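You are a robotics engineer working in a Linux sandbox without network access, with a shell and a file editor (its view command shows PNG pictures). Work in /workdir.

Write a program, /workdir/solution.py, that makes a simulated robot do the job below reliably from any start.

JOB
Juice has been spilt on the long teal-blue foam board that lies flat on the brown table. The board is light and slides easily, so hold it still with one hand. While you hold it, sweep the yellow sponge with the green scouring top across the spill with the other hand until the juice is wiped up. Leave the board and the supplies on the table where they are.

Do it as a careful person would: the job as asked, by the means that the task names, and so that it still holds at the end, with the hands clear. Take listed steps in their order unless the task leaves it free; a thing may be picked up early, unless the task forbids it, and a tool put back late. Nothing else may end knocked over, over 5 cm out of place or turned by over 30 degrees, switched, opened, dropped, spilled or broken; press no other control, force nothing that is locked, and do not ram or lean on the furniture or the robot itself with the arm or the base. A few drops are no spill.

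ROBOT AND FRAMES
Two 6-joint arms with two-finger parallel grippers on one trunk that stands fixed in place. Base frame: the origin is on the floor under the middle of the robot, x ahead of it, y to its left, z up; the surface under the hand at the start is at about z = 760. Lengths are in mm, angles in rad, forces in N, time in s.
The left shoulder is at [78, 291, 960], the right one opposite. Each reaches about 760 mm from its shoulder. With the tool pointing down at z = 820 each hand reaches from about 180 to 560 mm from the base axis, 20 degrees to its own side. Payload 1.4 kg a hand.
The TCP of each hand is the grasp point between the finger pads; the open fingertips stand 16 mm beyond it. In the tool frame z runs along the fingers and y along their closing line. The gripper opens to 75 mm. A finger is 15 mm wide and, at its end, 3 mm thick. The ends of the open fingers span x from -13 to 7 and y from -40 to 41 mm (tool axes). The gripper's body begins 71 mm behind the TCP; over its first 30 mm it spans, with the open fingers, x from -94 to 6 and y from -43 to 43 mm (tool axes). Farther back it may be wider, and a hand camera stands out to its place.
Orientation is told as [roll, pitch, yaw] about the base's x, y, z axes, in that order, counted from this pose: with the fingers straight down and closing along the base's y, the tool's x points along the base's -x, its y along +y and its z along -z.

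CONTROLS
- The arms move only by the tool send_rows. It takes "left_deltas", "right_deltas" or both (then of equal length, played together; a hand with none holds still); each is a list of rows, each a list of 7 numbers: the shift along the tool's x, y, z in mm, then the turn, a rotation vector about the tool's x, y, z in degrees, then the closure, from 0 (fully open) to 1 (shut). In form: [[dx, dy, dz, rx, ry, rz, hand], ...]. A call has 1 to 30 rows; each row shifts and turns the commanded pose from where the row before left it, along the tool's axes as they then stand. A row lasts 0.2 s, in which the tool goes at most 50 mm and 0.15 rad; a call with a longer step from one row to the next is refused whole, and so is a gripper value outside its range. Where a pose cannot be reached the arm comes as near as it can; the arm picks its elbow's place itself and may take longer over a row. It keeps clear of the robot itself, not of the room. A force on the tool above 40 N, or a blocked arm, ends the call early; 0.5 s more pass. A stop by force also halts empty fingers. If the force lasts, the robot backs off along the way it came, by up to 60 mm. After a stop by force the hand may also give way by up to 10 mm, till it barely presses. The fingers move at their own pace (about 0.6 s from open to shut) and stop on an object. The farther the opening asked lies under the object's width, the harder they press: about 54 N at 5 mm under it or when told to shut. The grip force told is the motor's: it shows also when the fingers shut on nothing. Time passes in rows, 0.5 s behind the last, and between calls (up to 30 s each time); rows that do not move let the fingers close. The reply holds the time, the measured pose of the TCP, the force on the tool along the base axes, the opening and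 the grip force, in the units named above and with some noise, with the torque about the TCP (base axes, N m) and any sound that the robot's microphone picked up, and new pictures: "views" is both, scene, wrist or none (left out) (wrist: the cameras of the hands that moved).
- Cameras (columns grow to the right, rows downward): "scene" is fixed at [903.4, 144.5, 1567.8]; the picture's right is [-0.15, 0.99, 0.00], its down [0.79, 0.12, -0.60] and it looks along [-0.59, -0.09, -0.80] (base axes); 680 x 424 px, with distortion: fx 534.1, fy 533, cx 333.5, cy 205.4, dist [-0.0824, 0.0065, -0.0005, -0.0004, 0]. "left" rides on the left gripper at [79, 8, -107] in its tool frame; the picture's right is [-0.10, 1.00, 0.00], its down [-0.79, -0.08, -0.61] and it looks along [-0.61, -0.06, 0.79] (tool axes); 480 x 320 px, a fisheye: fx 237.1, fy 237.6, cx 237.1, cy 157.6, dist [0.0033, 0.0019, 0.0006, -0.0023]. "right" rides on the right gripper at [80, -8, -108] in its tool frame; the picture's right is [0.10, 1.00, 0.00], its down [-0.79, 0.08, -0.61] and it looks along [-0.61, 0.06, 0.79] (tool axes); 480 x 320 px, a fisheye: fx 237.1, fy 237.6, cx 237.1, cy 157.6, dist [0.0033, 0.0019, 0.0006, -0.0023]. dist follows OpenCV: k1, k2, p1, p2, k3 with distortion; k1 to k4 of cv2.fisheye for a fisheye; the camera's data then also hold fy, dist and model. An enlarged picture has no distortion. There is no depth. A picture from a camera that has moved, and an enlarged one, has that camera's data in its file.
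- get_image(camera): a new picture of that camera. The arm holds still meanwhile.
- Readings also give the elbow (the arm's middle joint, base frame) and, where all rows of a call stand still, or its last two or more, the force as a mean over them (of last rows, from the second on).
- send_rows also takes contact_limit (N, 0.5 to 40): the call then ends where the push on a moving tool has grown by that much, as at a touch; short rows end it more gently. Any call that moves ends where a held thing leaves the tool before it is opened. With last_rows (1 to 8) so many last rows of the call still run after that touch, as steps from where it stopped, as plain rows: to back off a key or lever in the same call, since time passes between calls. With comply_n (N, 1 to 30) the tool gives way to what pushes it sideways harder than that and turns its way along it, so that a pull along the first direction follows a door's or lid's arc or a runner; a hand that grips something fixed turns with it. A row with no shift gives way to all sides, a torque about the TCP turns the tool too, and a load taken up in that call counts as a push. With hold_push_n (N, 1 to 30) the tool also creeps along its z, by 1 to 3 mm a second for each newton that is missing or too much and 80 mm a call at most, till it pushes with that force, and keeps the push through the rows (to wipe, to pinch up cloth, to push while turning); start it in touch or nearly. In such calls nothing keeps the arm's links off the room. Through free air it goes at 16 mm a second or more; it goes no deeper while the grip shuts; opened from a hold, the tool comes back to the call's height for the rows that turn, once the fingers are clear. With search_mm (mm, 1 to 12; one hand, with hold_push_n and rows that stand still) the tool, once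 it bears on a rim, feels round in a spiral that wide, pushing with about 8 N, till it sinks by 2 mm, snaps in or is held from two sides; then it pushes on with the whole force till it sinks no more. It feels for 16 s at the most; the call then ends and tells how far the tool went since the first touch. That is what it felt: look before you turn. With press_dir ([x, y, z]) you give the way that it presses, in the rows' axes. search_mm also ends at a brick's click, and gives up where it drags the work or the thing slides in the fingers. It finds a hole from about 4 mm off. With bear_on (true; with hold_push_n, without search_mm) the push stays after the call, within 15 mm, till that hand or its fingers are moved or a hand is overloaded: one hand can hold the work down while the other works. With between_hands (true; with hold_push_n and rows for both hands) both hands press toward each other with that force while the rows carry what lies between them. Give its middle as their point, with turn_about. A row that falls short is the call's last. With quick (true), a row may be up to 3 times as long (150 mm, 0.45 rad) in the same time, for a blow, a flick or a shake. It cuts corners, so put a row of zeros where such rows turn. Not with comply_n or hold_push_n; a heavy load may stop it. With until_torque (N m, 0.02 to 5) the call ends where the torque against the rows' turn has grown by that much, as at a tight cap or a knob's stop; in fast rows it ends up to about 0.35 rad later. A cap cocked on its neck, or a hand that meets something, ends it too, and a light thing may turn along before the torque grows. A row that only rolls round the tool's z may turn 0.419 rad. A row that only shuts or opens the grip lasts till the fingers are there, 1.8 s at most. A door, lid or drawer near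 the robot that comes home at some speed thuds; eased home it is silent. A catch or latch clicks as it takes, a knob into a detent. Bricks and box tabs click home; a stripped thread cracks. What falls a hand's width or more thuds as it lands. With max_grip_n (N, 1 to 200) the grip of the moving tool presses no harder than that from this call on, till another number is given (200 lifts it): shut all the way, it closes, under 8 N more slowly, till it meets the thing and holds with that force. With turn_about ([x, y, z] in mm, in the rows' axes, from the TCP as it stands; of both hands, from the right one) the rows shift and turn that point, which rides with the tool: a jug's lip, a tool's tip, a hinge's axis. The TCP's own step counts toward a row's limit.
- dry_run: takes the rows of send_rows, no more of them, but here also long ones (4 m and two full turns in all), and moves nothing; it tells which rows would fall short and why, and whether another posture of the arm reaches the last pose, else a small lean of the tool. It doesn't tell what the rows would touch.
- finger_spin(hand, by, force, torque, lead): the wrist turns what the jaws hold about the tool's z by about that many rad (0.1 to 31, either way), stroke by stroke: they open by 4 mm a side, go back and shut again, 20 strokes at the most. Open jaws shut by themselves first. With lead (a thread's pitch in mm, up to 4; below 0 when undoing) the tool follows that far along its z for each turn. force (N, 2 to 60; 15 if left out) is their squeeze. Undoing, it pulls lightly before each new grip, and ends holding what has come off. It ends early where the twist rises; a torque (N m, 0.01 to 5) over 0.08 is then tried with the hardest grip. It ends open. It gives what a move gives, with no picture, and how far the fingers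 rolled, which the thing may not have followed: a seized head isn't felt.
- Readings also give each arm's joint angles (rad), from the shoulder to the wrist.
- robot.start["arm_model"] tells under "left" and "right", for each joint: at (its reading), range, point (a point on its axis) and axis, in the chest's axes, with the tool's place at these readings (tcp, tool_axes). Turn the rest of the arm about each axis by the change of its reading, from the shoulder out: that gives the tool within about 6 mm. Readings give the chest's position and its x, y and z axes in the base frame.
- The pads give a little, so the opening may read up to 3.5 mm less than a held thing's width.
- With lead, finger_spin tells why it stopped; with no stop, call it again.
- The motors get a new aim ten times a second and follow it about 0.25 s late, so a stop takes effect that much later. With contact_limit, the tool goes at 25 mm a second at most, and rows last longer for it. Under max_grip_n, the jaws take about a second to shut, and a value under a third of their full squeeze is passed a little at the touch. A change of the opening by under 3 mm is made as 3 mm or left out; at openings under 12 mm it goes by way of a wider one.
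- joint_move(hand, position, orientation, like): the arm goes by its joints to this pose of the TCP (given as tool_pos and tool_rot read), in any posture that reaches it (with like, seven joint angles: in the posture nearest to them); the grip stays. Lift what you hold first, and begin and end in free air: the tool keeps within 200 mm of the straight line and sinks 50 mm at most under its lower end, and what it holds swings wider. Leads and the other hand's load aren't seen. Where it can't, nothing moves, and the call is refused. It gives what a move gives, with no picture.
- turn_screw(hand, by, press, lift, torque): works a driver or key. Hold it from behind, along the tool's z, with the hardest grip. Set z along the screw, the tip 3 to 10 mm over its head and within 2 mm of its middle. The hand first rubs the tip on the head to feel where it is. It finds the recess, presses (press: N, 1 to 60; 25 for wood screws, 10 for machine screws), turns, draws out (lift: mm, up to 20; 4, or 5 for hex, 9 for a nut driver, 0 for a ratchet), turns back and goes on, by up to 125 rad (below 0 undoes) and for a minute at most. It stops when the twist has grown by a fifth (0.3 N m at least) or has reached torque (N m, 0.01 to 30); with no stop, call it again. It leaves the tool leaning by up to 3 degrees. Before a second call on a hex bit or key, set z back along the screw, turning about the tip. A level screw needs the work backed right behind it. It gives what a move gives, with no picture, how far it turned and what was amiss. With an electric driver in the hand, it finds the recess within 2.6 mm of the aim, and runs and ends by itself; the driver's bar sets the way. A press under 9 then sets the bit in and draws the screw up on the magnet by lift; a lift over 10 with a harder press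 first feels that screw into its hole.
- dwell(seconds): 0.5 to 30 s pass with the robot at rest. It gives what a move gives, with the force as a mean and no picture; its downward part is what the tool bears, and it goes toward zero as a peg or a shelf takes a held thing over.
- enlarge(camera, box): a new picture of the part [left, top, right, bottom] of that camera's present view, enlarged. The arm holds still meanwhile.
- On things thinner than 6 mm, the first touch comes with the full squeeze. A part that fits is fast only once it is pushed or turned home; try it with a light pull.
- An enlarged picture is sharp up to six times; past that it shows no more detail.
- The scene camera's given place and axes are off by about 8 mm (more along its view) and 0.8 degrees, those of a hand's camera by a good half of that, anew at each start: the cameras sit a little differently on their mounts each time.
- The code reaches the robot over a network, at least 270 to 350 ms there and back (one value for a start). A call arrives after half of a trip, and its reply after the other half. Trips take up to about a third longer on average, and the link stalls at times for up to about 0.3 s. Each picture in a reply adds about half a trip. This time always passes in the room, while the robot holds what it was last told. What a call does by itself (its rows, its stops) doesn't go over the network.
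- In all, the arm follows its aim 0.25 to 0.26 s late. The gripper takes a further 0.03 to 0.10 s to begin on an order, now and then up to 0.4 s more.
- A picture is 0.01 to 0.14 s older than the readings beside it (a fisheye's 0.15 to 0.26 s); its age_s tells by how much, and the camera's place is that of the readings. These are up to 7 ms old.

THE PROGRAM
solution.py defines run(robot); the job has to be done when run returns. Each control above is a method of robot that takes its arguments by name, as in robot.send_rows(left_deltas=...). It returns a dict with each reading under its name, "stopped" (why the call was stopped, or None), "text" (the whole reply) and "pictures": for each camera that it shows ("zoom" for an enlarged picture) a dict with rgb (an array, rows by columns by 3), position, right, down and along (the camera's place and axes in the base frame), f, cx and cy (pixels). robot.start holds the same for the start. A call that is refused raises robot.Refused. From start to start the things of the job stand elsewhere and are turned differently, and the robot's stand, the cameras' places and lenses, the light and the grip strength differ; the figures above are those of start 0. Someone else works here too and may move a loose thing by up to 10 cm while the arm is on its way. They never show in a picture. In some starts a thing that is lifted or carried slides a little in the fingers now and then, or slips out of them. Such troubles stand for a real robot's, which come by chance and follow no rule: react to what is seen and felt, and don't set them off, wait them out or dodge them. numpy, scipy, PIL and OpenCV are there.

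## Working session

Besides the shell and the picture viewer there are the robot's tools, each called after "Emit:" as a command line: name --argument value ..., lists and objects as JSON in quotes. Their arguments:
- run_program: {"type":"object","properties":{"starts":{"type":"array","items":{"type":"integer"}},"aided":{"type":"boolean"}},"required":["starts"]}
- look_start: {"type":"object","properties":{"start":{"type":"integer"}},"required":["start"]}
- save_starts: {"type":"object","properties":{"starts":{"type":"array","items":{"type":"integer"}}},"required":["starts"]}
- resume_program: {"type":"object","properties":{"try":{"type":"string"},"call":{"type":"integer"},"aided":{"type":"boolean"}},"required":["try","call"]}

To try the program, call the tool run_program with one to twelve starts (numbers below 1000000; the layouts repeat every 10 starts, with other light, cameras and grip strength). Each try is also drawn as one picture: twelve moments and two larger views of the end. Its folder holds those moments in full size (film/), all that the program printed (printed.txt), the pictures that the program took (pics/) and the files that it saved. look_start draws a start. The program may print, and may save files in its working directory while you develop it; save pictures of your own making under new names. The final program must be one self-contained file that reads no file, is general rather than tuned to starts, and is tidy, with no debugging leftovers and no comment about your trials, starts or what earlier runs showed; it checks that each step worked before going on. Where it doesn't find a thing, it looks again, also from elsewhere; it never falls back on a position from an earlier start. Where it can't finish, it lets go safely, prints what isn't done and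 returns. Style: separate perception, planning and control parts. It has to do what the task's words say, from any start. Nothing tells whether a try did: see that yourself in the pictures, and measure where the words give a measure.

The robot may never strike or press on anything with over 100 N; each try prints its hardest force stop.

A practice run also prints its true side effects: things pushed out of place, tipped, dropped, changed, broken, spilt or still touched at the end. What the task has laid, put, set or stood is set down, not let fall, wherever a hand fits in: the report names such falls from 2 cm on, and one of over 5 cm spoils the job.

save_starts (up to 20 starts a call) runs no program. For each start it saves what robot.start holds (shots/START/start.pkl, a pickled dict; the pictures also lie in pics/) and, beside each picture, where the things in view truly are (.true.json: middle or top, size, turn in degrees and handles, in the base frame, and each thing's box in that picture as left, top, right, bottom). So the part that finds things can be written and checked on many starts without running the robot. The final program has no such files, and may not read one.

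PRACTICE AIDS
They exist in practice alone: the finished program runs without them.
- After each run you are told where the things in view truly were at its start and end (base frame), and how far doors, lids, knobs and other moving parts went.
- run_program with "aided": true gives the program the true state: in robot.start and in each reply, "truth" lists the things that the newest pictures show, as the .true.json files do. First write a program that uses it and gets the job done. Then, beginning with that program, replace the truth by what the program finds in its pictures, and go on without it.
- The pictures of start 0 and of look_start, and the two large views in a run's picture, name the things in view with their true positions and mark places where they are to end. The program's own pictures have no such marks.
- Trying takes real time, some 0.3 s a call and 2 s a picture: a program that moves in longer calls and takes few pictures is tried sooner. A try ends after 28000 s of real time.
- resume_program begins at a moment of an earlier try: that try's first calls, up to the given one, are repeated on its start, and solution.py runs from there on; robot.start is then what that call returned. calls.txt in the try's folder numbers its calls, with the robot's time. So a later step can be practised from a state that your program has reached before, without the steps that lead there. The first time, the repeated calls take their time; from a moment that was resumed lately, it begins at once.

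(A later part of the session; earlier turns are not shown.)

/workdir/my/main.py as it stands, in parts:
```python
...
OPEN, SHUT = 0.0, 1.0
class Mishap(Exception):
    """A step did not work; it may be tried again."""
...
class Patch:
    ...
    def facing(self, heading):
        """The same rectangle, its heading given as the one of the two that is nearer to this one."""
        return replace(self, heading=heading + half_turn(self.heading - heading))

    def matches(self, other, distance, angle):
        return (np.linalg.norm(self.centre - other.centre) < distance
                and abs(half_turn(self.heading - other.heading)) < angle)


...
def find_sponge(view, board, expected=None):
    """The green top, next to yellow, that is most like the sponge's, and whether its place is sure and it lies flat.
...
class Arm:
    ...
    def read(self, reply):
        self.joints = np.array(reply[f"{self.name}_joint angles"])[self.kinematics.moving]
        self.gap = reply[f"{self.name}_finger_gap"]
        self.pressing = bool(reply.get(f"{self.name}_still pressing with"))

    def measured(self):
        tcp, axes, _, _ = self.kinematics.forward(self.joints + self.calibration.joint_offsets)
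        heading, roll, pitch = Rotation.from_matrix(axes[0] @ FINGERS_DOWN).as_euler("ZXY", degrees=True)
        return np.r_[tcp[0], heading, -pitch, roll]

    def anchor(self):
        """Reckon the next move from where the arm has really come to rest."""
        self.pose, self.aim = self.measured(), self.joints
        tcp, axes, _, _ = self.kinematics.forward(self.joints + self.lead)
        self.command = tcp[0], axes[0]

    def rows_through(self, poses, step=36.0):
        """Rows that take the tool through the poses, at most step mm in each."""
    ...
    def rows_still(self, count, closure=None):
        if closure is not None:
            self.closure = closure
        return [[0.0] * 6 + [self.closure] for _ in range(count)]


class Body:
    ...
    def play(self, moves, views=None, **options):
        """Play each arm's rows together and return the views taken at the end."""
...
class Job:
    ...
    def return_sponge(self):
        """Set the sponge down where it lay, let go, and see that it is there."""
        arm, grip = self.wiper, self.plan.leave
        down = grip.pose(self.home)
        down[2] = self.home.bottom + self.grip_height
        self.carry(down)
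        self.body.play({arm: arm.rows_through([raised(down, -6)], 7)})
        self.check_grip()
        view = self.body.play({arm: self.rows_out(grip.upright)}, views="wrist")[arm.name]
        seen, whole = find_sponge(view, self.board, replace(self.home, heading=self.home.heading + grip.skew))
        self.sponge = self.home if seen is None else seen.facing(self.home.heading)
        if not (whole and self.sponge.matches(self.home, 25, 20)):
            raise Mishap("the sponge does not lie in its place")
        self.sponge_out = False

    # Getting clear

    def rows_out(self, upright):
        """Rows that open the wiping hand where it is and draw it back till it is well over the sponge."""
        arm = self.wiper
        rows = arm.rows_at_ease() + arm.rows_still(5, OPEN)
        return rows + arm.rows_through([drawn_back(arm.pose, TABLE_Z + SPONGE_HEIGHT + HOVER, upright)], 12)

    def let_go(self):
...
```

```bash
cd /workdir; sed -n 808,832p my/main.py; cat my/mk.sh; cat my/dev.py; cat solution.py | tail -50
```

```text
        for arm in self.arms.values():
            arm.read(reply)
        return self.views_in(reply), reply["stopped"] or ("out of reach" in reply["text"] and "a move fell short")

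    def play(self, moves, views=None, **options):
        """Play each arm's rows together and return the views taken at the end."""
        length = max(map(len, moves.values())) + (2 if views else 0)
        moves = {arm: rows + arm.rows_still(length - len(rows)) for arm, rows in moves.items()}
        seen = {}
        for first in range(0, length, self.MAX_ROWS):
            call = {f"{arm.name}_deltas": rows[first:first + self.MAX_ROWS] for arm, rows in moves.items()}
            if views and first + self.MAX_ROWS >= length:
                call["views"] = views
            seen, trouble = self.send(**call, **options)
            if trouble:
                for arm in moves:
                    arm.anchor()
                raise Mishap(trouble)
        if any(np.linalg.norm((arm.measured() - arm.pose)[:3]) > 70 for arm in moves):
            raise Mishap("a hand did not get where it was sent")
        return seen

    def attempt(self, moves):
        """Play rows that get a hand clear; a stop is told but ends nothing else."""
        try:
#!/bin/bash
# usage: mk.sh [stop_at]
cd /workdir
cat my/main.py my/dev.py > solution.py
if [ -n "$1" ]; then sed -i "s/^STOP_AT = None/STOP_AT = \"$1\"/" solution.py; fi
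python3 -c "import ast;ast.parse(open('solution.py').read())"


# ============================ development wrapper ============================
import pickle, traceback, sys, time as _time
np.set_printoptions(precision=1, suppress=True, linewidth=200)
_LOG = []
_T = open("trace.txt", "w")
def _p(*a):
    print(*a, file=_T); _T.flush()
class _Stop(BaseException):
    pass
class _Spy:
    def __init__(s, robot):
        s._r = robot; s.start = robot.start; s.Refused = robot.Refused; s.job = None; s.n = 0
        _LOG.append(("start", {}, robot.start, None))
        s.loose = None
        x = [t["centre"][0] for t in robot.start.get("truth") or [] if t["name"] == "sponge"]
        if LOOSE and x and x[0] < 600:
            s.loose = 4 + int(abs(robot.start["right_tool_pos"][0]) * 10) % 125
            _p("set loose at row", s.loose)
    def __getattr__(s, name):
        f = getattr(s._r, name)
        def call(**kw):
            tag = "/".join(fr.name for fr in traceback.extract_stack()[:-1] if hasattr(Job, fr.name) and fr.name != "do")
            rows = kw.get("right_deltas") or []
            if s.loose is not None and rows and rows[-1][-1] == 1 and "max_grip_n" not in kw:
                s.loose -= len(rows)
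            if s.loose is not None and s.loose <= 0:
                f(**dict(kw, right_deltas=rows[:len(rows) + s.loose])); s.loose = None
                f(right_deltas=[[0.0] * 7] * 4 + [[0, 0, -18.0, 0, 0, 0, 0]] * 3 + [[0.0] * 6 + [1]] * 6)
                r = dict(s._r.dwell(seconds=1.5), stopped="test: set loose")
            else:
                r = f(**kw)
            s.n += 1
            st = None
            if s.job is not None:
                st = {n: (a.pose.copy(), a.calibration.values.copy(), a.command) for n, a in s.job.body.arms.items()}
            _LOG.append((tag, kw, r, st))
            if name == "send_rows":
                for n, a in s.job.body.arms.items():
                    if n + "_deltas" in kw:
                        j = a.joints; a.joints = np.array(r[f"{n}_joint angles"])[a.kinematics.moving]; m = a.measured(); a.joints = j
                        _p(f"{s.n:3d} {r['clock']:6.1f} {tag:28s} {n[0]} n{len(kw[n+'_deltas']):2d} goal{a.pose} meas{m} F{np.array(r[n+'_ft_force'])} gap {r[n+'_finger_gap']} gf {r[n+'_grip_force']} hold {r.get('left_still pressing with')} {r['stopped'] or ''}")
            return r
        return call
def _trace(name):
    f = globals()[name]
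    def g(*a, **k):
        t = _time.process_time(); r = f(*a, **k)
        _p(f"      {name} ({_time.process_time()-t:.1f}s) -> {r}".replace("array", ""))
        return r
    globals()[name] = g
for _n in ("find_board", "find_spill", "find_sponge", "plan_trip", "find_fingertips"):
    _trace(_n)
def _zoom(spy, cam, view, P, w):
    o, ax = view.camera(); u, v = view.pixels_of((np.r_[P, BOARD_Z] - o) @ ax); H, W = view.colours.shape[:2]
    spy.enlarge(camera=cam, box=[int(max(0, u - w)), int(max(0, v - w * .62)), int(min(W, u + w)), int(min(H, v + w * .62))])
STOP_AT = None
LOOSE = False
FORCE = False
_FORCED = {(607, -74): (13, 0, 1), (509, -257): (0, 11, 0), (554, -139): (13, 0, 0), (523, -231): (13, 11, 0), (624, -29): (13, 6, 0),
           (572, -150): (5, 11, 1), (487, -205): (9, 6, 1), (497, -220): (9, 11, 1), (568, -98): (13, 11, 1), (650, -76): (5, 11, 0)}
def run(robot):
    if FORCE:
        c = [t["centre"][:2] for t in robot.start["truth"] if t["name"] == "sponge"][0]
        key = min(_FORCED, key=lambda k: np.hypot(k[0] - c[0], k[1] - c[1])); R_, S_, U_ = _FORCED[key]
        Grip.awkwardness = property(lambda g: 1000.0 * ((abs(g.roll) != R_) + (abs(g.skew) != S_) + (g.upright != U_) + (key == (572, -150) and g.flip == 0)))
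    spy = _Spy(robot)
    job = spy.job = Job(spy)
    if STOP_AT:
        def stop(*a, **k): raise _Stop()
        setattr(job, STOP_AT, stop)
    try:
        try:
            job.do()
            print("The juice is wiped up and the sponge is back in its place.")
        except GiveUp as reason:
            print(f"Not done: {reason}.")
        if job.spot is not None:
            _zoom(spy, "right", job.table_views[-1], job.spot.centre, 110)
            _zoom(spy, "scene", job.survey_views[[v.joints is None for v in job.survey_views].index(True)], job.spot.centre, 70)
        job.clear_hands()
    except _Stop:
        pass
    except Exception:
        traceback.print_exc(file=sys.stdout)
    pickle.dump(_LOG, open("log.pkl", "wb"))
import numpy as np
def run(robot):
    def show(tag, r):
        print(tag, r["right_tool_pos"], r["right_finger_gap"], r["right_ft_force"], [t["centre"] for t in r.get("truth") or [] if t["name"] == "sponge"], r.get("stopped"))
    def z(d, n, c=0.0): return [[0, 0, d / n, 0, 0, 0, c]] * n
    def go(tag, rows, **k): show(tag, robot.send_rows(right_deltas=rows, **k))
    go("down", z(90, 8) + z(0, 2))
    go("shut", z(0, 3, 1.0), max_grip_n=14, views="wrist")
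    go("open", z(0, 5), views="wrist")
    go("up", z(-90, 8) + z(0, 2), views="wrist")
```

```bash
cd /workdir; cat my/fake.py; cat my/fd.py; ls; ls tries 2>/dev/null | tail -30
```

```text
"""A rough offline stand-in for the robot: kinematics, play in the joints, boxes, ray-cast pictures."""
import pickle, copy, numpy as np, cv2, sys
from scipy.spatial.transform import Rotation as Rot
import main as M
from cam import truth
BOTTLE1={0:(615,35),1:(565,85)}
def room(s):
    import json
    things=[t for c in ('scene','left','right') for t in json.load(open(f'/workdir/shots/{s}/pics/000_{c}.true.json'))['things']]
    for t in things:
        if t['name']=='tall brown box': return np.array(t['centre'][:2])-[540,-420]
        if t['name']=='paper plate pack': return np.array(t['centre'][:2])-[350,-495]
        if t['name']=='dish soap bottle' and abs(t['yaw']-68)<.5: return np.array(t['centre'][:2])-[615,85]
    return room((s+10)%20)
OBST=[((615,85),68,(96,53,258),(60,70,150)),((650,205),70,(96,53,258),(60,70,150)),((625,305),62,(96,53,258),(60,70,150)),((695,375),65,(96,53,258),(60,70,150)),
 ((540,-420),80,(165,170,303),(120,75,35)),((350,-495),0,(160,160,270),(170,170,170)),((760,45),84,(220,85,115),(200,200,200)),((732,-192),87,(200,60,140),(200,200,200)),
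 ((730,-305),-8,(200,10,165),(200,200,200)),((635,555),70,(240,240,240),(110,140,190))]
def finger_mask(n):
    m=np.zeros((320,480),np.uint8)
    o=0 if n=='right' else 0
    cv2.fillPoly(m,[np.array([[180,125],[170,235],[300,240],[298,134],[385,238],[345,320],[125,320],[88,230]])],1)
    return m>0
class Refused(Exception): pass
class Fake:
    Refused=Refused
    def __init__(s,start,seed=0,move=None,slip=None,err=1.0,boardmove=None):
        rng=s.rng=np.random.default_rng(seed)
        st=s.st=pickle.load(open(f'/workdir/shots/{start}/start.pkl','rb')); T=truth(start)
        off=room(start); s.obst=[(M.Patch(np.array(c)+off,y,np.array(z[:2],float)),z[2],col) for c,y,z,col in OBST]
        s.near=200+off[0]
        B=T['teal foam board']; s.board=M.Patch(np.array(B['centre'][:2]),B['yaw'],np.array([600.,220]))
        S=T['sponge']; C=np.array(S['corners'])[:,:2]; e=max([C[1]-C[0],C[2]-C[1]],key=np.linalg.norm)
        s.sponge=M.Patch(np.array(S['centre'][:2]),M.half_turn(M.heading_of(e)),np.array([93.,63])); s.home=copy.deepcopy(s.sponge)
        g=np.stack(np.meshgrid(np.arange(-40,40,2.),np.arange(-40,40,2.)),-1).reshape(-1,2)
        s.juice=g[(g[:,0]/33)**2+(g[:,1]/26)**2<1]+[-97,-54]; s.passes=np.zeros(len(s.juice))
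        s.k={n:M.Kinematics(st['arm_model'][n],np.array(st['chest position'])) for n in ('left','right')}
        s.q={n:np.array(st[n+'_joint angles'])[s.k[n].moving] for n in s.k}
        s.dq={n:np.radians([.6,.6,1,1.3,1.3,2])*rng.normal(size=6)*err for n in s.k}
        s.cmd={n:[v[0] for v in s.k[n].forward(s.q[n])[:2]] for n in s.k}; s.free={n:s.q[n].copy() for n in s.k}
        s.gap={n:75. for n in s.k}; s.hold={n:None for n in s.k}; s.held=None; s.clock=0
        s.mount={}
        for n in s.k:
            p=st['pictures'][n]; t,a=s.cmd[n]; A=np.column_stack([p['right'],p['down'],p['along']])
            s.mount[n]=(a.T@(p['position']-t),a.T@A,rng.normal(size=3)*2.5*err,np.radians(.3)*rng.normal(size=3)*err)
        s.serr=(rng.normal(size=3)*5*err,np.radians(.5)*rng.normal(size=3)*err)
        s.move,s.slip,s.boardmove=move,slip,boardmove; s.minclear=(999,''); s.events=[]; s.npic=0; s.ncall=0; s.carried=0; s.contact=0; s.armgap=999
        s.start=s.reply(['scene','left','right']); s.start['arm_model']=st['arm_model']
    def true(s,n):
        t,a,p,_=s.k[n].forward(s.q[n]+s.dq[n]); return t[0],a[0],p[0]
    def render(s,n):
        p=dict(s.st['pictures'][n]); s.npic+=1
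        if n=='scene':
            A=np.column_stack([p['right'],p['down'],p['along']]); o=p['position']+A@s.serr[0]; A=A@M.turn_matrix(s.serr[1])
        else:
            mp,mA,dp,dr=s.mount[n]; t,a=[v[0] for v in s.k[n].forward(s.q[n])[:2]]; A=a@mA
            p.update(position=t+a@mp,right=A[:,0],down=A[:,1],along=A[:,2])
            t,a,_=s.true(n); A=a@mA; o=t+a@mp+A@dp; A=A@M.turn_matrix(dr)
        H,W=p['rgb'].shape[:2]; key=(n,H,W)
        if key not in s.__dict__.setdefault('rays',{}):
            s.rays[key]=M.View(p,None).rays(np.stack(np.meshgrid(np.arange(W),np.arange(H)),-1).reshape(-1,2))
        d=s.rays[key]@A.T; img=np.tile(np.array([45.,45,48]),(len(d),1)); best=np.full(len(d),1e9)
        t=(760-o[2])/np.minimum(d[:,2],-1e-6); P=o+d*t[:,None]; m=(P[:,0]>s.near)&(P[:,0]<950)&(abs(P[:,1])<900); img[m]=(85,58,52); best[m]=t[m]
        def box(pt,z0,z1,col):
            oo=np.r_[pt.to_local(o[:2]),o[2]]; dd=np.column_stack([d[:,:2]@pt.axes.T,d[:,2]])+1e-12
            a=(np.r_[-pt.size/2,z0]-oo)/dd; b=(np.r_[pt.size/2,z1]-oo)/dd
            tn=np.minimum(a,b).max(1); tf=np.maximum(a,b).min(1); m=(tn<tf)&(tn>0)&(tn<best); img[m]=col; best[m]=tn[m]; return m
        m=box(s.board,760,765,(45,165,205))
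        if (s.passes<1).any():
            l=s.board.to_local((o+d[m]*best[m,None])[:,:2]); G=np.zeros((302,112),bool); J=((s.juice[s.passes<1]+[301,111])/2).astype(int); G[J[:,0],J[:,1]]=1
            I=((l+[301,111])/2).astype(int); w=np.where(m)[0][G[I[:,0],I[:,1]]]; img[w]=(170,135,120)
        z=765 if s.board.outside(s.sponge.centre)<0 else 760
        box(s.sponge,z,z+28,(150,135,40)); box(s.sponge,z+28,z+34,(45,100,45))
        for pt,h,col in s.obst: box(pt,760,760+h,col)
        img=img.reshape(H,W,3)
        if n!='scene': img[finger_mask(n)]=(25,25,25)
        p['rgb']=np.clip(cv2.GaussianBlur(img,(0,0),.7)+s.rng.normal(size=img.shape)*2,0,255).astype(np.uint8); return p
    def reply(s,cams,stopped=None):
        r={'text':'','stopped':stopped,'clock':s.clock,'chest position':s.st['chest position'],'pictures':{c:s.render(c) for c in cams}}
        for n in s.k:
            r[n+'_joint angles']=list(np.insert(s.q[n],2,0)); r[n+'_finger_gap']=s.gap[n]; r[n+'_ft_force']=[0,0,0]; r[n+'_grip_force']=0
            if s.hold[n]: r[n+'_still pressing with']=s.hold[n]
        return r
    def ik(s,n,t,a,q):
        for _ in range(30):
            T,A,P,S=[v[0] for v in s.k[n].forward(q)]
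            e=np.r_[t-T,200*Rot.from_matrix(a@A.T).as_rotvec()]
            if abs(e).max()<.05: break
            J=np.hstack([np.cross(S,T-P),200*S]); q=np.clip(q+np.clip(np.linalg.solve(J@J.T+20*np.eye(6),J@e),-.3,.3),*s.k[n].limits)
        return q,abs(e).max()
    def step(s,n,row,push):
        t,a=s.cmd[n]; row=np.array(row,float)
        assert np.linalg.norm(row[:3])<=50 and np.radians(np.linalg.norm(row[3:6]))<=.15,row
        if abs(row[:6]).max()>0: s.hold[n]=None
        t=t+a@row[:3]; a=a@M.turn_matrix(np.radians(row[3:6]))
        if push: t=t+a[:,2]*8
        s.cmd[n]=[t,a]; q,e=s.ik(n,t,a,s.q[n])
        if e>2: s.events.append(f'short {e:.0f} {n} {t.round()}')
        F=M.Arm.FRICTION; s.q[n]=s.free[n]=np.clip(s.free[n],q-F,q+F)
        T,A,P=s.true(n); tips=T+M.FINGERTIPS*[1,s.gap[n]/75,1]@A.T
        surf=np.where(s.board.outside(tips[:,:2])<0,765.,760.)
        if not s.held: surf=np.where(s.sponge.outside(tips[:,:2])<0,792,surf)
        pen=(surf-tips[:,2]).max(); pressed=False
        if n=='right' and s.held:
            low=(765 if s.board.outside(T[:2])<30 else 760)-(T[2]-s.held[2]); pressed=low>3; pen=max(pen,low-3)
        if pen>0:
            t0,a0=[v[0] for v in s.k[n].forward(s.q[n])[:2]]; s.q[n],_=s.ik(n,t0+[0,0,pen],a0,s.q[n]); T,A,P=s.true(n)
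            if pen>45: s.events.append(f'deep {pen:.0f}')
        if push and pen>0: s.cmd[n][0]=t+[0,0,max(0,pen-20)]; s.hold[n]=push
        balls=np.vstack([T+M.HAND_BALLS[:,:3]@A.T,P[[3,4]],(P[2]+P[3])/2]); rad=np.r_[M.HAND_BALLS[:,3],45,45,45]
        s.__dict__.setdefault('balls',{})[n]=(balls,rad)
        c=M.Ground.TRUNK.outside(balls[:,:2])-rad; s.trunk=min(s.__dict__.get('trunk',(999,)),(round(c.min()),n[0],s.ncall,int(c.argmin())))
        if len(s.balls)==2:
            (b1,r1),(b2,r2)=s.balls.values(); s.armgap=min(s.armgap,(np.linalg.norm(b1[:,None]-b2,axis=2)-r1[:,None]-r2).min())
        for i,(pt,h,_) in enumerate(s.obst):
            dd=np.column_stack([np.abs(pt.to_local(balls[:,:2]))-pt.size/2,balls[:,2]-760-h]); c=np.linalg.norm(np.maximum(dd,0),axis=1)-rad
            if c.min()<s.minclear[0]: s.minclear=(round(c.min()),f'obst{i} ball{c.argmin()} {n} call{s.ncall}')
        if n!='right': 
            if s.boardmove is not None and T[2]<s.boardmove[0]: s.board.centre=s.board.centre+s.boardmove[1]; s.boardmove=None
            return
        hd=M.heading_of(A[:,1])-90
        if s.move is not None and np.linalg.norm(T-np.r_[s.sponge.centre,776])<s.move[0]:
            s.sponge.centre=s.sponge.centre+s.move[1]; s.sponge.heading+=s.move[2]; s.home=copy.deepcopy(s.sponge); s.move=None; s.events.append('moved')
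        if row[6]>.5 and s.gap[n]>70:
            l=s.sponge.to_local(T[:2])
            if abs(l[0])<40 and abs(l[1])<25 and T[2]<810:
                s.held=(M.Patch(T[:2],hd,0).to_local(s.sponge.centre),s.sponge.heading-hd,T[2]-(765 if s.board.outside(T[:2])<0 else 760)); s.gap[n]=36.; s.events.append(f'grip {l.round()} {M.half_turn(s.held[1]):.0f} z{s.held[2]:.0f}')
            else: s.gap[n]=0.; s.events.append('missed')
        if row[6]<.5:
            if s.held: s.events.append(f'release {T[2]-s.held[2]-760:.0f}')
            s.gap[n]=75.; s.held=None
        if s.held:
            s.sponge=M.Patch(M.Patch(T[:2],hd,0).to_world(s.held[0]),hd+s.held[1],s.sponge.size); s.carried+=1
            for i,(pt,h,_) in enumerate(s.obst):
                c=pt.outside(s.sponge.to_world(np.array([[1,1],[1,-1],[-1,1],[-1,-1],[0,1],[0,-1]])*s.sponge.size/2)).min()
                if c<s.minclear[0]: s.minclear=(round(c),f'obst{i} sponge call{s.ncall}')
            inside=s.sponge.outside(s.board.to_world(s.juice))<-6
            if pressed and s.hold['left']: s.passes+=inside&~s.__dict__.get('was',np.zeros_like(inside)); s.was=inside; s.contact+=1
            if s.slip is not None and s.carried==s.slip:
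                s.events.append(f'slip from {T[2]-s.held[2]-760:.0f}'); s.held=None; s.gap[n]=0.; return 'left the tool'
    def send_rows(s,left_deltas=None,right_deltas=None,views=None,hold_push_n=None,**kw):
        s.ncall+=1; rows={n:r for n,r in (('left',left_deltas),('right',right_deltas)) if r is not None}
        N={len(r) for r in rows.values()}; assert len(N)==1 and 1<=min(N)<=30,N
        stop=None
        for i in range(min(N)):
            for n,r in rows.items(): stop=s.step(n,r[i],hold_push_n) or stop
            s.clock+=.2
            if stop:
                for n in rows: s.cmd[n]=[v[0] for v in s.k[n].forward(s.q[n])[:2]]
                break
        s.clock+=1
        return s.reply({None:[],'wrist':list(rows),'both':['scene']+list(rows),'scene':['scene']}[views],stop)
    def get_image(s,camera): s.ncall+=1; s.clock+=.5; return {'pictures':s.reply([camera])['pictures']}
    def enlarge(s,camera,box): return {}
    def dwell(s,seconds): s.ncall+=1; s.clock+=seconds+.4; return s.reply([])
    def summary(s):
        return f"t{s.clock:.0f} calls{s.ncall} pics{s.npic} passes{s.passes.min():.0f}/{s.passes.mean():.1f} back{np.linalg.norm(s.sponge.centre-s.home.centre):.0f}/{s.sponge.heading-s.home.heading:.0f} clear{s.minclear} arms{s.armgap:.0f} trunk{s.trunk} {s.events[:8]}"
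if __name__=='__main__':
    for st in map(int,sys.argv[1:]):
        def pt(*a,_f=M.__dict__.setdefault('_pt',M.plan_trip)):
            p=_f(*a); print('   ',p); return p
        M.plan_trip=pt
        def tl(*a,_f=M.__dict__.setdefault('_tl',M.table_look_pose)):
            p=_f(*a); print('    look',p.round()); return p
        M.table_look_pose=tl
        r=Fake(st,st); M.run(r); print(st,r.summary())
import sys,main as M,fake,numpy as np,io,contextlib
np.set_printoptions(precision=0,suppress=True,linewidth=200)
def free(r,P):
    C=P.to_world(np.array([[a,b] for a in (-1,0,1) for b in (-1,0,1)])*P.size/2)
    return min(pt.outside(C).min() for pt,_,_ in r.obst)>10 and (r.board.outside(C).min()>5)
for k in range(int(sys.argv[1]),int(sys.argv[2])):
    rng=np.random.default_rng(k); st=k%20; kind=(k//20+k)%3; r=fake.Fake(st,k)
    if kind==0:
        while True:
            sh=M.direction(rng.uniform(0,360))*rng.uniform(40,100); tu=rng.uniform(-25,25)
            if free(r,M.Patch(r.sponge.centre+sh,r.sponge.heading+tu,r.sponge.size)): break
        r.move=(rng.choice([110,200,300]),sh,tu); d=f'move {r.move}'
    elif kind==1: r.slip=int(rng.integers(5,120)); d=f'slip {r.slip}'
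    else: r.boardmove=(rng.choice([830,900]),np.array([rng.uniform(-30,30),rng.uniform(-40,90)])); d=f'board {r.boardmove}'
    o=io.StringIO()
    with contextlib.redirect_stdout(o): M.run(r)
    print(k,st,d.replace('np.float64','').replace('np.int64',''),'\n   ',o.getvalue().replace('\n',' / '),'\n   ',r.summary(),flush=True)
my
pics
runs
shots
solution.py
start0
```

```bash
cd /workdir; cp my/main.py my/main_v7.py; python3 - <<'E'
p='my/main.py'
s=open(p).read()
old=s[s.index('        view = self.body.play({arm: self.rows_out(grip.upright)}, views="wrist")[arm.name]\n'):s.index('    # Getting clear')]
new='''        self.sponge = replace(self.home, heading=self.home.heading + grip.skew)
        self.release(grip.upright)
        if not self.sponge.matches(self.home, 25, 20):
            raise Mishap("the sponge does not lie in its place")
        self.sponge_out = False

    def release(self, upright):
        """Let go and see the sponge lie flat; if it does not, it may cling to a finger, and is set down anew."""
        arm = self.wiper
        down = arm.measured()
        for again in (False, True, True):
            if again:
                arm.anchor()
                self.body.play({arm: arm.rows_through([down], 10)})
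                self.body.play({arm: arm.rows_still(3, SHUT)}, max_grip_n=self.GRIP_FORCE)
            view = self.body.play({arm: self.rows_out(upright)}, views="wrist")[arm.name]
            seen, whole = find_sponge(view, self.board, self.sponge)
            if whole:
                self.sponge = seen.facing(self.sponge.heading)
                return
        raise Mishap("the sponge is not seen lying flat")

'''
s=s.replace(old,new)
open(p,'w').write(s)
E
diff my/main_v7.py my/main.py; export OMP_NUM_THREADS=1; nproc; (timeout 500 python3 my/fake.py 0 3 2>&1 | tail -12) 
```

```text
1089,1092c1089,1091
<         view = self.body.play({arm: self.rows_out(grip.upright)}, views="wrist")[arm.name]
<         seen, whole = find_sponge(view, self.board, replace(self.home, heading=self.home.heading + grip.skew))
<         self.sponge = self.home if seen is None else seen.facing(self.home.heading)
<         if not (whole and self.sponge.matches(self.home, 25, 20)):
---
>         self.sponge = replace(self.home, heading=self.home.heading + grip.skew)
>         self.release(grip.upright)
>         if not self.sponge.matches(self.home, 25, 20):
1094a1094,1109
> 
>     def release(self, upright):
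>         """Let go and see the sponge lie flat; if it does not, it may cling to a finger, and is set down anew."""
>         arm = self.wiper
>         down = arm.measured()
>         for again in (False, True, True):
>             if again:
>                 arm.anchor()
>                 self.body.play({arm: arm.rows_through([down], 10)})
>                 self.body.play({arm: arm.rows_still(3, SHUT)}, max_grip_n=self.GRIP_FORCE)
>             view = self.body.play({arm: self.rows_out(upright)}, views="wrist")[arm.name]
>             seen, whole = find_sponge(view, self.board, self.sponge)
>             if whole:
>                 self.sponge = seen.facing(self.sponge.heading)
>                 return
>         raise Mishap("the sponge is not seen lying flat")
1
    look [ 430.  -86. 1015.    2.   25.    0.]
    Plan(take=Grip(flip=0.0, tilt=42, behind=22.5, roll=9, skew=0, upright=False, depth=21.5), wipe_heading=np.float64(35.68297989673812), leave=Grip(flip=0.0, tilt=42, behind=22.5, roll=9, skew=0, upright=False, depth=21.5))
The juice is wiped up and the sponge is back in its place.
0 t65 calls20 pics15 passes4/6.0 back1/-0 clear(21, 'obst0 ball10 right call10') arms100 trunk(1, 'r', 14, 16) ['grip [-29.  -2.] -0 z29', 'release -3']
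    look [ 358. -252. 1015.    9.   25.    0.]
    Plan(take=Grip(flip=0.0, tilt=30, behind=7.5, roll=0, skew=0, upright=False, depth=21.5), wipe_heading=np.float64(41.68434781959753), leave=Grip(flip=0.0, tilt=30, behind=7.5, roll=0, skew=0, upright=False, depth=21.5))
The juice is wiped up and the sponge is back in its place.
3 t77 calls22 pics17 passes6/6.0 back2/1 clear(29, 'obst4 ball4 right call20') arms66 trunk(10, 'r', 5, 16) ['grip [-11.  -4.] 0 z36', 'release -3']
```

```bash
cd /workdir; ls runs | tail -15; ls runs/016_start242 runs/016_start242/pics; sed -n 1,200p runs/016_start242/trace.txt | cut -c1-220
```

```text
012_start109
012_start114
012_start116
016_start200
016_start201
016_start204
016_start205
016_start206
016_start207
016_start223
016_start239
016_start242
016_start258
017_start242
018_start242
runs/016_start242:
calls.txt
film
film.png
log.pkl
pics
printed.txt
solution.py
trace.txt

runs/016_start242/pics:
000_left.json
000_left.png
000_right.json
000_right.png
000_scene.json
000_scene.png
001_left.json
001_left.png
001_right.json
001_right.png
001_scene.json
001_scene.png
005_right.json
005_right.png
006_right.json
006_right.png
009_right.json
009_right.png
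010_right.json
010_right.png
011_right.json
011_right.png
013_right.json
013_right.png
027_right.json
027_right.png
030_right.json
030_right.png
032_right.json
032_right.png
033_right.json
033_right.png
035_right.json
035_right.png
038_right.json
038_right.png
039_right.json
039_right.png
040_right.json
040_right.png
042_right.json
042_right.png
048_right.json
048_right.png
049_right.json
049_right.png
049_scene.json
049_scene.png
050_zoom.json
050_zoom.png
051_zoom.json
051_zoom.png
      find_fingertips (0.0s) -> None
      find_fingertips (0.0s) -> None
      find_board (0.3s) -> Patch(centre=([369.7, 199.2]), heading=np.float64(89.56354765292386), size=([600.3, 218.2]))
      find_sponge (0.1s) -> (Sponge(centre=([ 548.5, -142.3]), heading=np.float64(-41.61892589974831), size=([93., 63.]), top=np.float64(792.7386614844978)), np.True_)
      find_sponge (0.1s) -> (Sponge(centre=([ 554.2, -143.1]), heading=np.float64(-40.78685361896349), size=([93., 63.]), top=np.float64(791.9015571045057)), np.True_)
      find_sponge (0.1s) -> (Sponge(centre=([ 553.4, -142.3]), heading=np.float64(-41.28604857776183), size=([93., 63.]), top=np.float64(791.4164840703053)), np.True_)
      find_spill (0.0s) -> Patch(centre=([420.1, 100.6]), heading=np.float64(89.56354765292386), size=([68., 52.]))
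  1    3.7 survey                       l n12 goal[371.1 380.  871.    0.    0.    0. ] meas[369.4 384.8 869.1   0.3  -0.3   0.2] F[-3.1 -1.   0.1] gap 75.0 gf 0.1 hold None 
  1    3.7 survey                       r n12 goal[334.5   5.5 905.   48.    0.    0. ] meas[334.6   5.4 904.4  47.9   0.1  -0. ] F[-3.1 -4.7 -1.5] gap 75.0 gf 0.0 hold None 
      find_fingertips (0.0s) -> [[173.7 121.5]
 [309.  132.5]]
      find_fingertips (0.0s) -> [[185.5 140.5]
 [310.5 131.5]]
      find_board (0.4s) -> Patch(centre=([368.6, 198.9]), heading=np.float64(89.63325100950182), size=([599.6, 219.1]))
      find_spill (0.0s) -> Patch(centre=([419.5, 100.8]), heading=np.float64(89.63325100950182), size=([68., 52.]))
  2    7.5 hold_board                   l n 9 goal[369.8 380.1 777.    0.    0.    0. ] meas[369.  375.9 786.1  -0.1  -0.2   0. ] F[-3.2  0.9  6.5] gap 75.0 gf 0.0 hold None 
  3   10.0 hold_board                   l n 8 goal[369.8 380.1 777.    0.    0.    0. ] meas[369.2 375.6 785.5  -0.2  -0.3   0.1] F[-2.4 -0.1 17.4] gap 75.0 gf 0.1 hold 15 
      find_spill (0.0s) -> Patch(centre=([419.5, 101.8]), heading=np.float64(89.63325100950182), size=([74., 60.]))
  5   14.3 take_sponge/plan_for_sponge/look_for_sponge r n13 goal[ 374.1 -135.9 1015.    -2.1   25.     0. ] meas[ 372.6 -135.7 1014.7   -1.8   25.1    0. ] F[3.7 3.6 2.7] gap 75.0 gf 0.0 hold 15 
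      find_sponge (0.0s) -> (Sponge(centre=([ 557.6, -143.1]), heading=np.float64(-41.471536478153546), size=([93., 63.]), top=np.float64(790.3655233389035)), np.True_)
      plan_trip (0.4s) -> Plan(take=Grip(flip=0.0, tilt=34, behind=8.5, roll=13, skew=0, upright=False, depth=21.5), wipe_heading=np.float64(45.64836683876304), leave=Grip(flip=0.0, tilt=34, behind=8.5, roll=13, skew=0, 
  6   18.4 take_sponge                  r n12 goal[ 503.9 -117.3  853.9  -41.5   34.    13. ] meas[ 504.7 -117.4  852.6  -41.9   33.5   12.9] F[-8.  -4.6  0.9] gap 75.0 gf 0.0 hold 15 
  7   19.9 take_sponge/line_up          r n 3 goal[ 503.9 -117.3  853.9  -41.5   34.    13. ] meas[ 504.7 -117.4  852.6  -41.9   33.5   12.9] F[-3.9 -2.1  0.4] gap 75.0 gf 0.1 hold 15 
      find_sponge (0.1s) -> (Sponge(centre=([ 556.6, -142.8]), heading=np.float64(-41.70117747475536), size=([93., 63.]), top=np.float64(792.7674670684622)), np.True_)
  8   22.4 take_sponge/line_up          r n 6 goal[ 524.4 -126.   824.3  -41.7   34.    13. ] meas[ 523.8 -125.5  824.8  -41.8   34.4   12.9] F[-4.4 -0.8 -0.2] gap 75.0 gf 0.1 hold 15 
      find_sponge (0.1s) -> (Sponge(centre=([ 556.8, -142.3]), heading=np.float64(-41.3381687847804), size=([93., 63.]), top=np.float64(792.8604626941164)), np.True_)
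  9   24.6 take_sponge/line_up          r n 5 goal[ 535.3 -130.3  808.4  -41.3   34.    13. ] meas[ 536.1 -130.8  809.2  -41.3   33.7   13. ] F[-4.6 -1.3  1.1] gap 75.0 gf 0.1 hold 15 
      find_sponge (0.1s) -> (Sponge(centre=([ 556.9, -142.2]), heading=np.float64(-41.52899056086938), size=([93., 63.]), top=np.float64(792.9911541132172)), np.True_)
 10   26.8 take_sponge/close_on_sponge/line_up r n 5 goal[ 550.5 -136.5  786.   -41.5   34.    13. ] meas[ 549.5 -137.5  786.2  -41.5   34.1   13.2] F[-4.9 -1.2  1.2] gap 75.0 gf 0.1 hold 15 
      find_sponge (0.1s) -> (Sponge(centre=([ 556.9, -141.6]), heading=np.float64(-41.50409606039514), size=([93., 63.]), top=np.float64(793.0497364817874)), np.True_)
 11   31.9 take_sponge/close_on_sponge  r n 3 goal[ 549.5 -137.5  786.2  -41.5   34.1   13.2] meas[ 555.4 -135.1  790.1  -41.4   34.5   14. ] F[0.2 0.9 2.9] gap 33.3 gf 8.6 hold 15 
 12   37.7 wipe/carry                   r n24 goal[421.    1.5 811.   45.6  34.    0. ] meas[420.4   0.3 808.2  45.6  33.6  -0.2] F[ 3.3  3.  -1.9] gap 30.4 gf 8.8 hold 15 
 13   44.7 wipe                         r n30 goal[421.    1.5 774.   45.6  30.    0. ] meas[434.3  25.3 796.2  46.7  36.    1.1] F[0.4 3.  2.9] gap 30.6 gf 9.8 hold 15 
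 14   51.6 wipe                         r n30 goal[421.    1.5 774.   45.6  30.    0. ] meas[409.8  25.8 794.8  47.   35.8   1.9] F[-4.9 -1.9  4.9] gap 30.6 gf 9.4 hold 15 
 15   58.1 wipe                         r n28 goal[421.    1.5 774.   45.6  30.    0. ] meas[434.5  24.4 796.1  46.9  35.9   1.1] F[4.1 5.7 1.5] gap 30.6 gf 9.7 hold 15 
 16   63.8 return_sponge/carry          r n23 goal[ 550.5 -136.   810.1  -41.5   34.    13. ] meas[ 551.8 -138.2  809.3  -41.    33.8   12.7] F[-6.5 -2.4  1.5] gap 30.4 gf 8.3 hold 15 
 17   65.6 return_sponge                r n 4 goal[ 550.5 -136.   784.1  -41.5   34.    13. ] meas[ 552.8 -137.9  790.5  -41.2   34.4   13.4] F[-0.9  0.1  5.9] gap 30.6 gf 9.4 hold 15 
 18   70.0 return_sponge                r n15 goal[ 506.7 -118.8  857.7  -41.2   34.4   13.4] meas[ 506.8 -119.4  856.   -40.9   34.1   12.9] F[ 3.1  0.7 -0.9] gap 74.6 gf 0.1 hold 15 
      find_sponge (0.2s) -> (None, False)
 19   72.7 let_go                       r n 7 goal[ 505.8 -119.   857.4  -40.9   34.1   12.9] meas[ 504.4 -120.7  855.4  -40.7   33.9   12.1] F[-3.6 -2.5 -2.6] gap 74.6 gf 0.0 hold 15 
 20   76.5 take_sponge/plan_for_sponge/look_for_sponge r n14 goal[ 382.5 -134.5 1015.    -2.3   25.     0. ] meas[ 384.7 -135.7 1017.8   -2.    25.4    0. ] F[ 0.4 -0.2 -0.9] gap 74.6 gf 0.0 hold 15 
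      find_sponge (0.0s) -> (None, False)
 21   78.9 take_sponge/plan_for_sponge/look_for_sponge r n 5 goal[ 345.5 -124.2 1015.     1.4   25.     0. ] meas[ 345.7 -121.6 1014.5    1.3   24.9    0.4] F[3.1 1.7 2.6] gap 74.6 gf 0.1 hold 15 
      find_sponge (0.0s) -> (None, False)
 22   81.7 take_sponge/plan_for_sponge/look_for_sponge r n 7 goal[ 357.8 -228.3  965.   -14.5   25.     0. ] meas[ 357.  -232.8  967.2  -14.6   24.9   -0.6] F[2.8 0.5 1.7] gap 74.6 gf 0.0 hold 15 
      find_sponge (0.0s) -> (Sponge(centre=([ 394. , -113.3]), heading=np.float64(-86.39724733215682), size=([93., 63.]), top=np.float64(789.8444990293393)), False)
 23   86.4 take_sponge/plan_for_sponge/look_for_sponge r n17 goal[ 279.9 -245.5 1015.    49.2   25.     0. ] meas[ 279.7 -243.2 1012.6   49.1   25.2   -0.1] F[1.2 1.6 0.9] gap 74.6 gf 0.1 hold 15 
      find_sponge (0.1s) -> (Sponge(centre=([ 376.5, -124.9]), heading=np.float64(4.401123788381412), size=([93., 63.]), top=np.float64(792.712617152135)), np.True_)
      plan_trip (0.6s) -> Plan(take=Grip(flip=0.0, tilt=24, behind=6.0, roll=13, skew=0, upright=False, depth=21.5), wipe_heading=0.0, leave=Grip(flip=0.0, tilt=24, behind=6.0, roll=13, skew=0, upright=False, depth=21.5)
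 24   91.1 take_sponge                  r n12 goal[ 339.6 -144.1  856.5    4.4   24.    13. ] meas[ 340.9 -145.3  856.3    4.7   23.8   13.1] F[ 5.6  2.1 -1.3] gap 74.6 gf 0.0 hold 15 
 25   92.6 take_sponge/line_up          r n 3 goal[ 339.6 -144.1  856.5    4.4   24.    13. ] meas[ 340.7 -144.9  856.3    4.8   23.8   13. ] F[ 4.4  0.7 -0.2] gap 74.6 gf 0.0 hold 15 
      find_sponge (0.1s) -> (Sponge(centre=([ 373.9, -130.6]), heading=np.float64(4.5431599960888605), size=([93., 63.]), top=np.float64(796.1050502413718)), np.True_)
 26   95.0 take_sponge/line_up          r n 6 goal[ 351.  -141.4  827.9    4.5   24.    13. ] meas[ 347.8 -142.5  826.3    4.2   23.6   12.8] F[-0.3 -0.8  1.1] gap 74.6 gf 0.1 hold 15 
      find_sponge (0.1s) -> (Sponge(centre=([ 374.5, -131.6]), heading=np.float64(4.568457487699874), size=([93., 63.]), top=np.float64(795.2254677429626)), np.True_)
 27   96.9 take_sponge/line_up          r n 4 goal[ 358.7 -138.1  811.     4.6   24.    13. ] meas[ 360.5 -138.7  811.2    4.5   24.2   13.2] F[-1.2 -0.1  0.4] gap 74.6 gf 0.1 hold 15 
      find_sponge (0.1s) -> (Sponge(centre=([ 375.3, -131.8]), heading=np.float64(4.673720668039735), size=([93., 63.]), top=np.float64(795.1510519281331)), np.True_)
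 28   99.2 take_sponge/close_on_sponge/line_up r n 5 goal[ 369.3 -132.3  788.4    4.7   24.    13. ] meas[ 368.6 -132.8  788.5    4.7   23.9   13. ] F[-2.7 -2.   2.5] gap 74.6 gf 0.2 hold 15 
      find_sponge (0.1s) -> (Sponge(centre=([ 374.5, -130.1]), heading=np.float64(5.055201956941218), size=([93., 63.]), top=np.float64(795.0231483641471)), np.True_)
 29  104.4 take_sponge/close_on_sponge  r n 3 goal[ 368.6 -132.8  788.5    4.7   23.9   13. ] meas[ 370.7 -131.5  789.1    4.9   24.1   13. ] F[-1.9 -1.5  1.2] gap 34.9 gf 8.5 hold 15 
 30  108.6 return_sponge/carry          r n15 goal[ 552.4 -137.6  807.2  -41.5   24.    13. ] meas[ 552.1 -135.6  809.1  -41.5   23.9   13.1] F[-8.7 -3.6  1.4] gap 32.0 gf 8.4 hold 15 
 31  110.3 return_sponge                r n 4 goal[ 552.4 -137.6  781.2  -41.5   24.    13. ] meas[ 553.2 -135.   789.   -41.4   24.5   13.6] F[-1.4  0.6  4. ] gap 32.1 gf 9.4 hold 15 
 32  114.5 return_sponge                r n15 goal[ 517.7 -126.2  858.2  -41.4   24.5   13.6] meas[ 516.2 -124.5  857.   -41.    24.2   13.9] F[ 5.   1.9 -0.3] gap 75.0 gf 0.0 hold 15 
      find_sponge (0.1s) -> (Sponge(centre=([ 558.9, -136.5]), heading=np.float64(-41.22566612507387), size=([93., 63.]), top=np.float64(792.9519518437941)), np.True_)
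 33  120.4 inspect                      r n23 goal[379.5  57.1 905.   48.2  10.    0. ] meas[379.1  59.7 906.7  48.3  10.1  -0.3] F[-2.2 -2.8 -0.9] gap 75.0 gf 0.0 hold 15 
      find_fingertips (0.0s) -> None
      find_board (0.2s) -> Patch(centre=([365.1, 199.1]), heading=np.float64(89.95392530780643), size=([599.9, 219.4]))
      find_spill (0.0s) -> None
 36  124.9 clear_hands/lift_hands       l n 8 goal[371.9 376.2 905.   -0.2   0.1   0.2] meas[369.3 375.3 884.8  -0.3   0.1   0.2] F[-0.6 -0.2 -1.5] gap 75.0 gf 0.0 hold None 
 36  124.9 clear_hands/lift_hands       r n 8 goal[375.9  57.4 907.1  48.7   9.3  -0.1] meas[375.9  57.4 907.1  48.7   9.3  -0.1] F[-2.6 -2.7 -0.9] gap 75.0 gf 0.1 hold None 
```

```bash
cd /workdir; bash my/mk.sh; sed -i 's/^FORCE = False/FORCE = True/' solution.py; grep -n "^FORCE" solution.py
```

```text
1210:FORCE = True
```

Emit:
run_program --starts '[242]' --aided true

```text
start 242: the program ran to its end; ended at 81 s after 22 calls; force stops 0; side effects: none; picture: runs/019_start242/film.png
truly, at the start (base frame, mm): teal foam board middle [370.0, 200.0, 762.0], turned 90.0 degrees; sponge middle [554.0, -139.0, 776.0]; dish soap bottle middle [615.0, 135.0, 889.0], turned 68.0 degrees; dish soap bottle middle [650.0, 255.0, 889.0], turned 70.0 degrees; dish soap bottle middle [625.0, 355.0, 889.0], turned 62.0 degrees; paper plate pack middle [350.0, -445.0, 895.0], turned 90.0 degrees; masking tape roll middle [530.0, -375.0, 1039.0], turned 90.0 degrees; tall brown box middle [540.0, -370.0, 887.0], turned 80.0 degrees; dish soap bottle middle [695.0, 425.0, 889.0], turned 65.0 degrees
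truly, at the end (base frame, mm): teal foam board middle [372.0, 200.0, 762.0], turned 90.0 degrees; sponge middle [556.0, -136.0, 776.0]; dish soap bottle middle [615.0, 135.0, 889.0], turned 68.0 degrees; dish soap bottle middle [625.0, 355.0, 889.0], turned 62.0 degrees; dish soap bottle middle [650.0, 255.0, 889.0], turned 70.0 degrees; chalk box middle [618.0, 559.0, 950.0], turned 70.0 degrees; dish soap bottle middle [695.0, 425.0, 889.0], turned 65.0 degrees; chalk box middle [625.0, 585.0, 999.0], turned 74.0 degrees; tissue case middle [635.0, 605.0, 842.0], turned 70.0 degrees; staple box middle [625.0, 590.0, 1045.0], turned 74.0 degrees; crayon multipack middle [760.0, 95.0, 817.0], turned 84.0 degrees; chalk box middle [652.0, 651.0, 950.0], turned 70.0 degrees; pencil box middle [732.0, -142.0, 830.0], turned 87.0 degrees
truly, parts that move: lavender stick box right flap turns from -88 (shut) to 60 (open) degrees: 12 at the start, 12 to 12 on the way, 12 at the end
The juice is wiped up and the sponge is back in its place.
```

```bash
cd /workdir; bash my/mk.sh; cat >> solution.py <<'E'
_find = find_sponge
_blind = [2]
def find_sponge(view, board, expected=None):
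    if any(fr.name == "release" for fr in traceback.extract_stack()) and _blind[0]:
        _blind[0] -= 1
        return None, False
    return _find(view, board, expected)
E
python3 -c "import ast;ast.parse(open('/workdir/solution.py').read())"
```

```text
(no output)
```

Emit:
run_program --starts '[240,243,249]' --aided true

```text
start 240: the program ran to its end; ended at 99 s after 29 calls; force stops 0; side effects: none; picture: runs/020_start240/film.png
truly, at the start (base frame, mm): teal foam board middle [371.0, 86.0, 762.0], turned 83.0 degrees; sponge middle [607.0, -74.0, 776.0]; dish soap bottle middle [615.0, 35.0, 889.0], turned 68.0 degrees; dish soap bottle middle [625.0, 255.0, 889.0], turned 62.0 degrees; dish soap bottle middle [650.0, 155.0, 889.0], turned 70.0 degrees
truly, at the end (base frame, mm): teal foam board middle [372.0, 86.0, 762.0], turned 83.0 degrees; sponge middle [611.0, -68.0, 776.0]; dish soap bottle middle [625.0, 255.0, 889.0], turned 62.0 degrees; dish soap bottle middle [615.0, 35.0, 889.0], turned 68.0 degrees; dish soap bottle middle [650.0, 155.0, 889.0], turned 70.0 degrees; chalk box middle [618.0, 459.0, 950.0], turned 70.0 degrees; dish soap bottle middle [695.0, 325.0, 889.0], turned 65.0 degrees; chalk box middle [625.0, 485.0, 999.0], turned 74.0 degrees; tissue case middle [635.0, 505.0, 842.0], turned 70.0 degrees; staple box middle [625.0, 490.0, 1045.0], turned 74.0 degrees; chalk box middle [652.0, 551.0, 950.0], turned 70.0 degrees; crayon multipack middle [760.0, -5.0, 817.0], turned 84.0 degrees; pencil box middle [732.0, -242.0, 830.0], turned 87.0 degrees; tall brown box middle [540.0, -470.0, 887.0], turned 80.0 degrees
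The juice is wiped up and the sponge is back in its place.

start 243: the program ran to its end; ended at 102 s after 28 calls; force stops 0; side effects: none; picture: runs/020_start243/film.png
truly, at the start (base frame, mm): teal foam board middle [370.0, 150.0, 762.0], turned 90.0 degrees; sponge middle [523.0, -231.0, 776.0]; tall brown box middle [540.0, -420.0, 887.0], turned 80.0 degrees; masking tape roll middle [530.0, -425.0, 1039.0], turned 90.0 degrees; paper plate pack middle [350.0, -495.0, 895.0], turned 90.0 degrees; dish soap bottle middle [615.0, 85.0, 889.0], turned 68.0 degrees; pencil box middle [732.0, -192.0, 830.0], turned 87.0 degrees; dish soap bottle middle [650.0, 205.0, 889.0], turned 70.0 degrees
truly, at the end (base frame, mm): teal foam board middle [372.0, 152.0, 762.0], turned 90.0 degrees; sponge middle [523.0, -230.0, 776.0]; dish soap bottle middle [615.0, 85.0, 889.0], turned 68.0 degrees; dish soap bottle middle [625.0, 305.0, 889.0], turned 62.0 degrees; dish soap bottle middle [650.0, 205.0, 889.0], turned 70.0 degrees; chalk box middle [618.0, 509.0, 950.0], turned 70.0 degrees; dish soap bottle middle [695.0, 375.0, 889.0], turned 65.0 degrees; chalk box middle [625.0, 535.0, 999.0], turned 74.0 degrees; tissue case middle [635.0, 555.0, 842.0], turned 70.0 degrees; staple box middle [625.0, 540.0, 1045.0], turned 74.0 degrees; crayon multipack middle [760.0, 45.0, 817.0], turned 84.0 degrees; chalk box middle [652.0, 601.0, 950.0], turned 70.0 degrees; pencil box middle [732.0, -192.0, 830.0], turned 87.0 degrees
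truly, parts that move: lavender stick box right flap turns from -88 (shut) to 60 (open) degrees: 12 at the start, 12 to 12 on the way, 12 at the end
The juice is wiped up and the sponge is back in its place.

start 249: the program ran to its end; ended at 96 s after 28 calls; force stops 0; side effects: none; picture: runs/020_start249/film.png
truly, at the start (base frame, mm): teal foam board middle [420.0, 100.0, 762.0], turned 90.0 degrees; sponge middle [650.0, -76.0, 776.0]; dish soap bottle middle [665.0, 35.0, 889.0], turned 68.0 degrees; tall brown box middle [590.0, -470.0, 887.0], turned 80.0 degrees; paper plate pack middle [400.0, -545.0, 895.0], turned 90.0 degrees; masking tape roll middle [580.0, -475.0, 1039.0], turned 90.0 degrees; dish soap bottle middle [675.0, 255.0, 889.0], turned 62.0 degrees; dish soap bottle middle [700.0, 155.0, 889.0], turned 70.0 degrees; pencil box middle [782.0, -242.0, 830.0], turned 87.0 degrees
truly, at the end (base frame, mm): teal foam board middle [422.0, 100.0, 762.0], turned 90.0 degrees; sponge middle [657.0, -71.0, 776.0]; dish soap bottle middle [665.0, 35.0, 889.0], turned 68.0 degrees; dish soap bottle middle [675.0, 255.0, 889.0], turned 62.0 degrees; dish soap bottle middle [700.0, 155.0, 889.0], turned 70.0 degrees; chalk box middle [668.0, 459.0, 950.0], turned 70.0 degrees; dish soap bottle middle [745.0, 325.0, 889.0], turned 65.0 degrees; chalk box middle [675.0, 485.0, 999.0], turned 74.0 degrees; tissue case middle [685.0, 505.0, 842.0], turned 70.0 degrees; staple box middle [675.0, 490.0, 1045.0], turned 74.0 degrees; crayon multipack middle [810.0, -5.0, 817.0], turned 84.0 degrees; chalk box middle [702.0, 551.0, 950.0], turned 70.0 degrees; pencil box middle [782.0, -242.0, 830.0], turned 87.0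 degrees
The juice is wiped up and the sponge is back in its place.
```

```bash
cd /workdir; cp my/main.py solution.py; cp my/main.py my/main_v8.py; python3 -m pyflakes solution.py 2>&1 | head; awk 'length>122' solution.py | wc -l; grep -n "truth\|open(\|pickle" solution.py
```

```text
python3.13: No module named pyflakes
0
```

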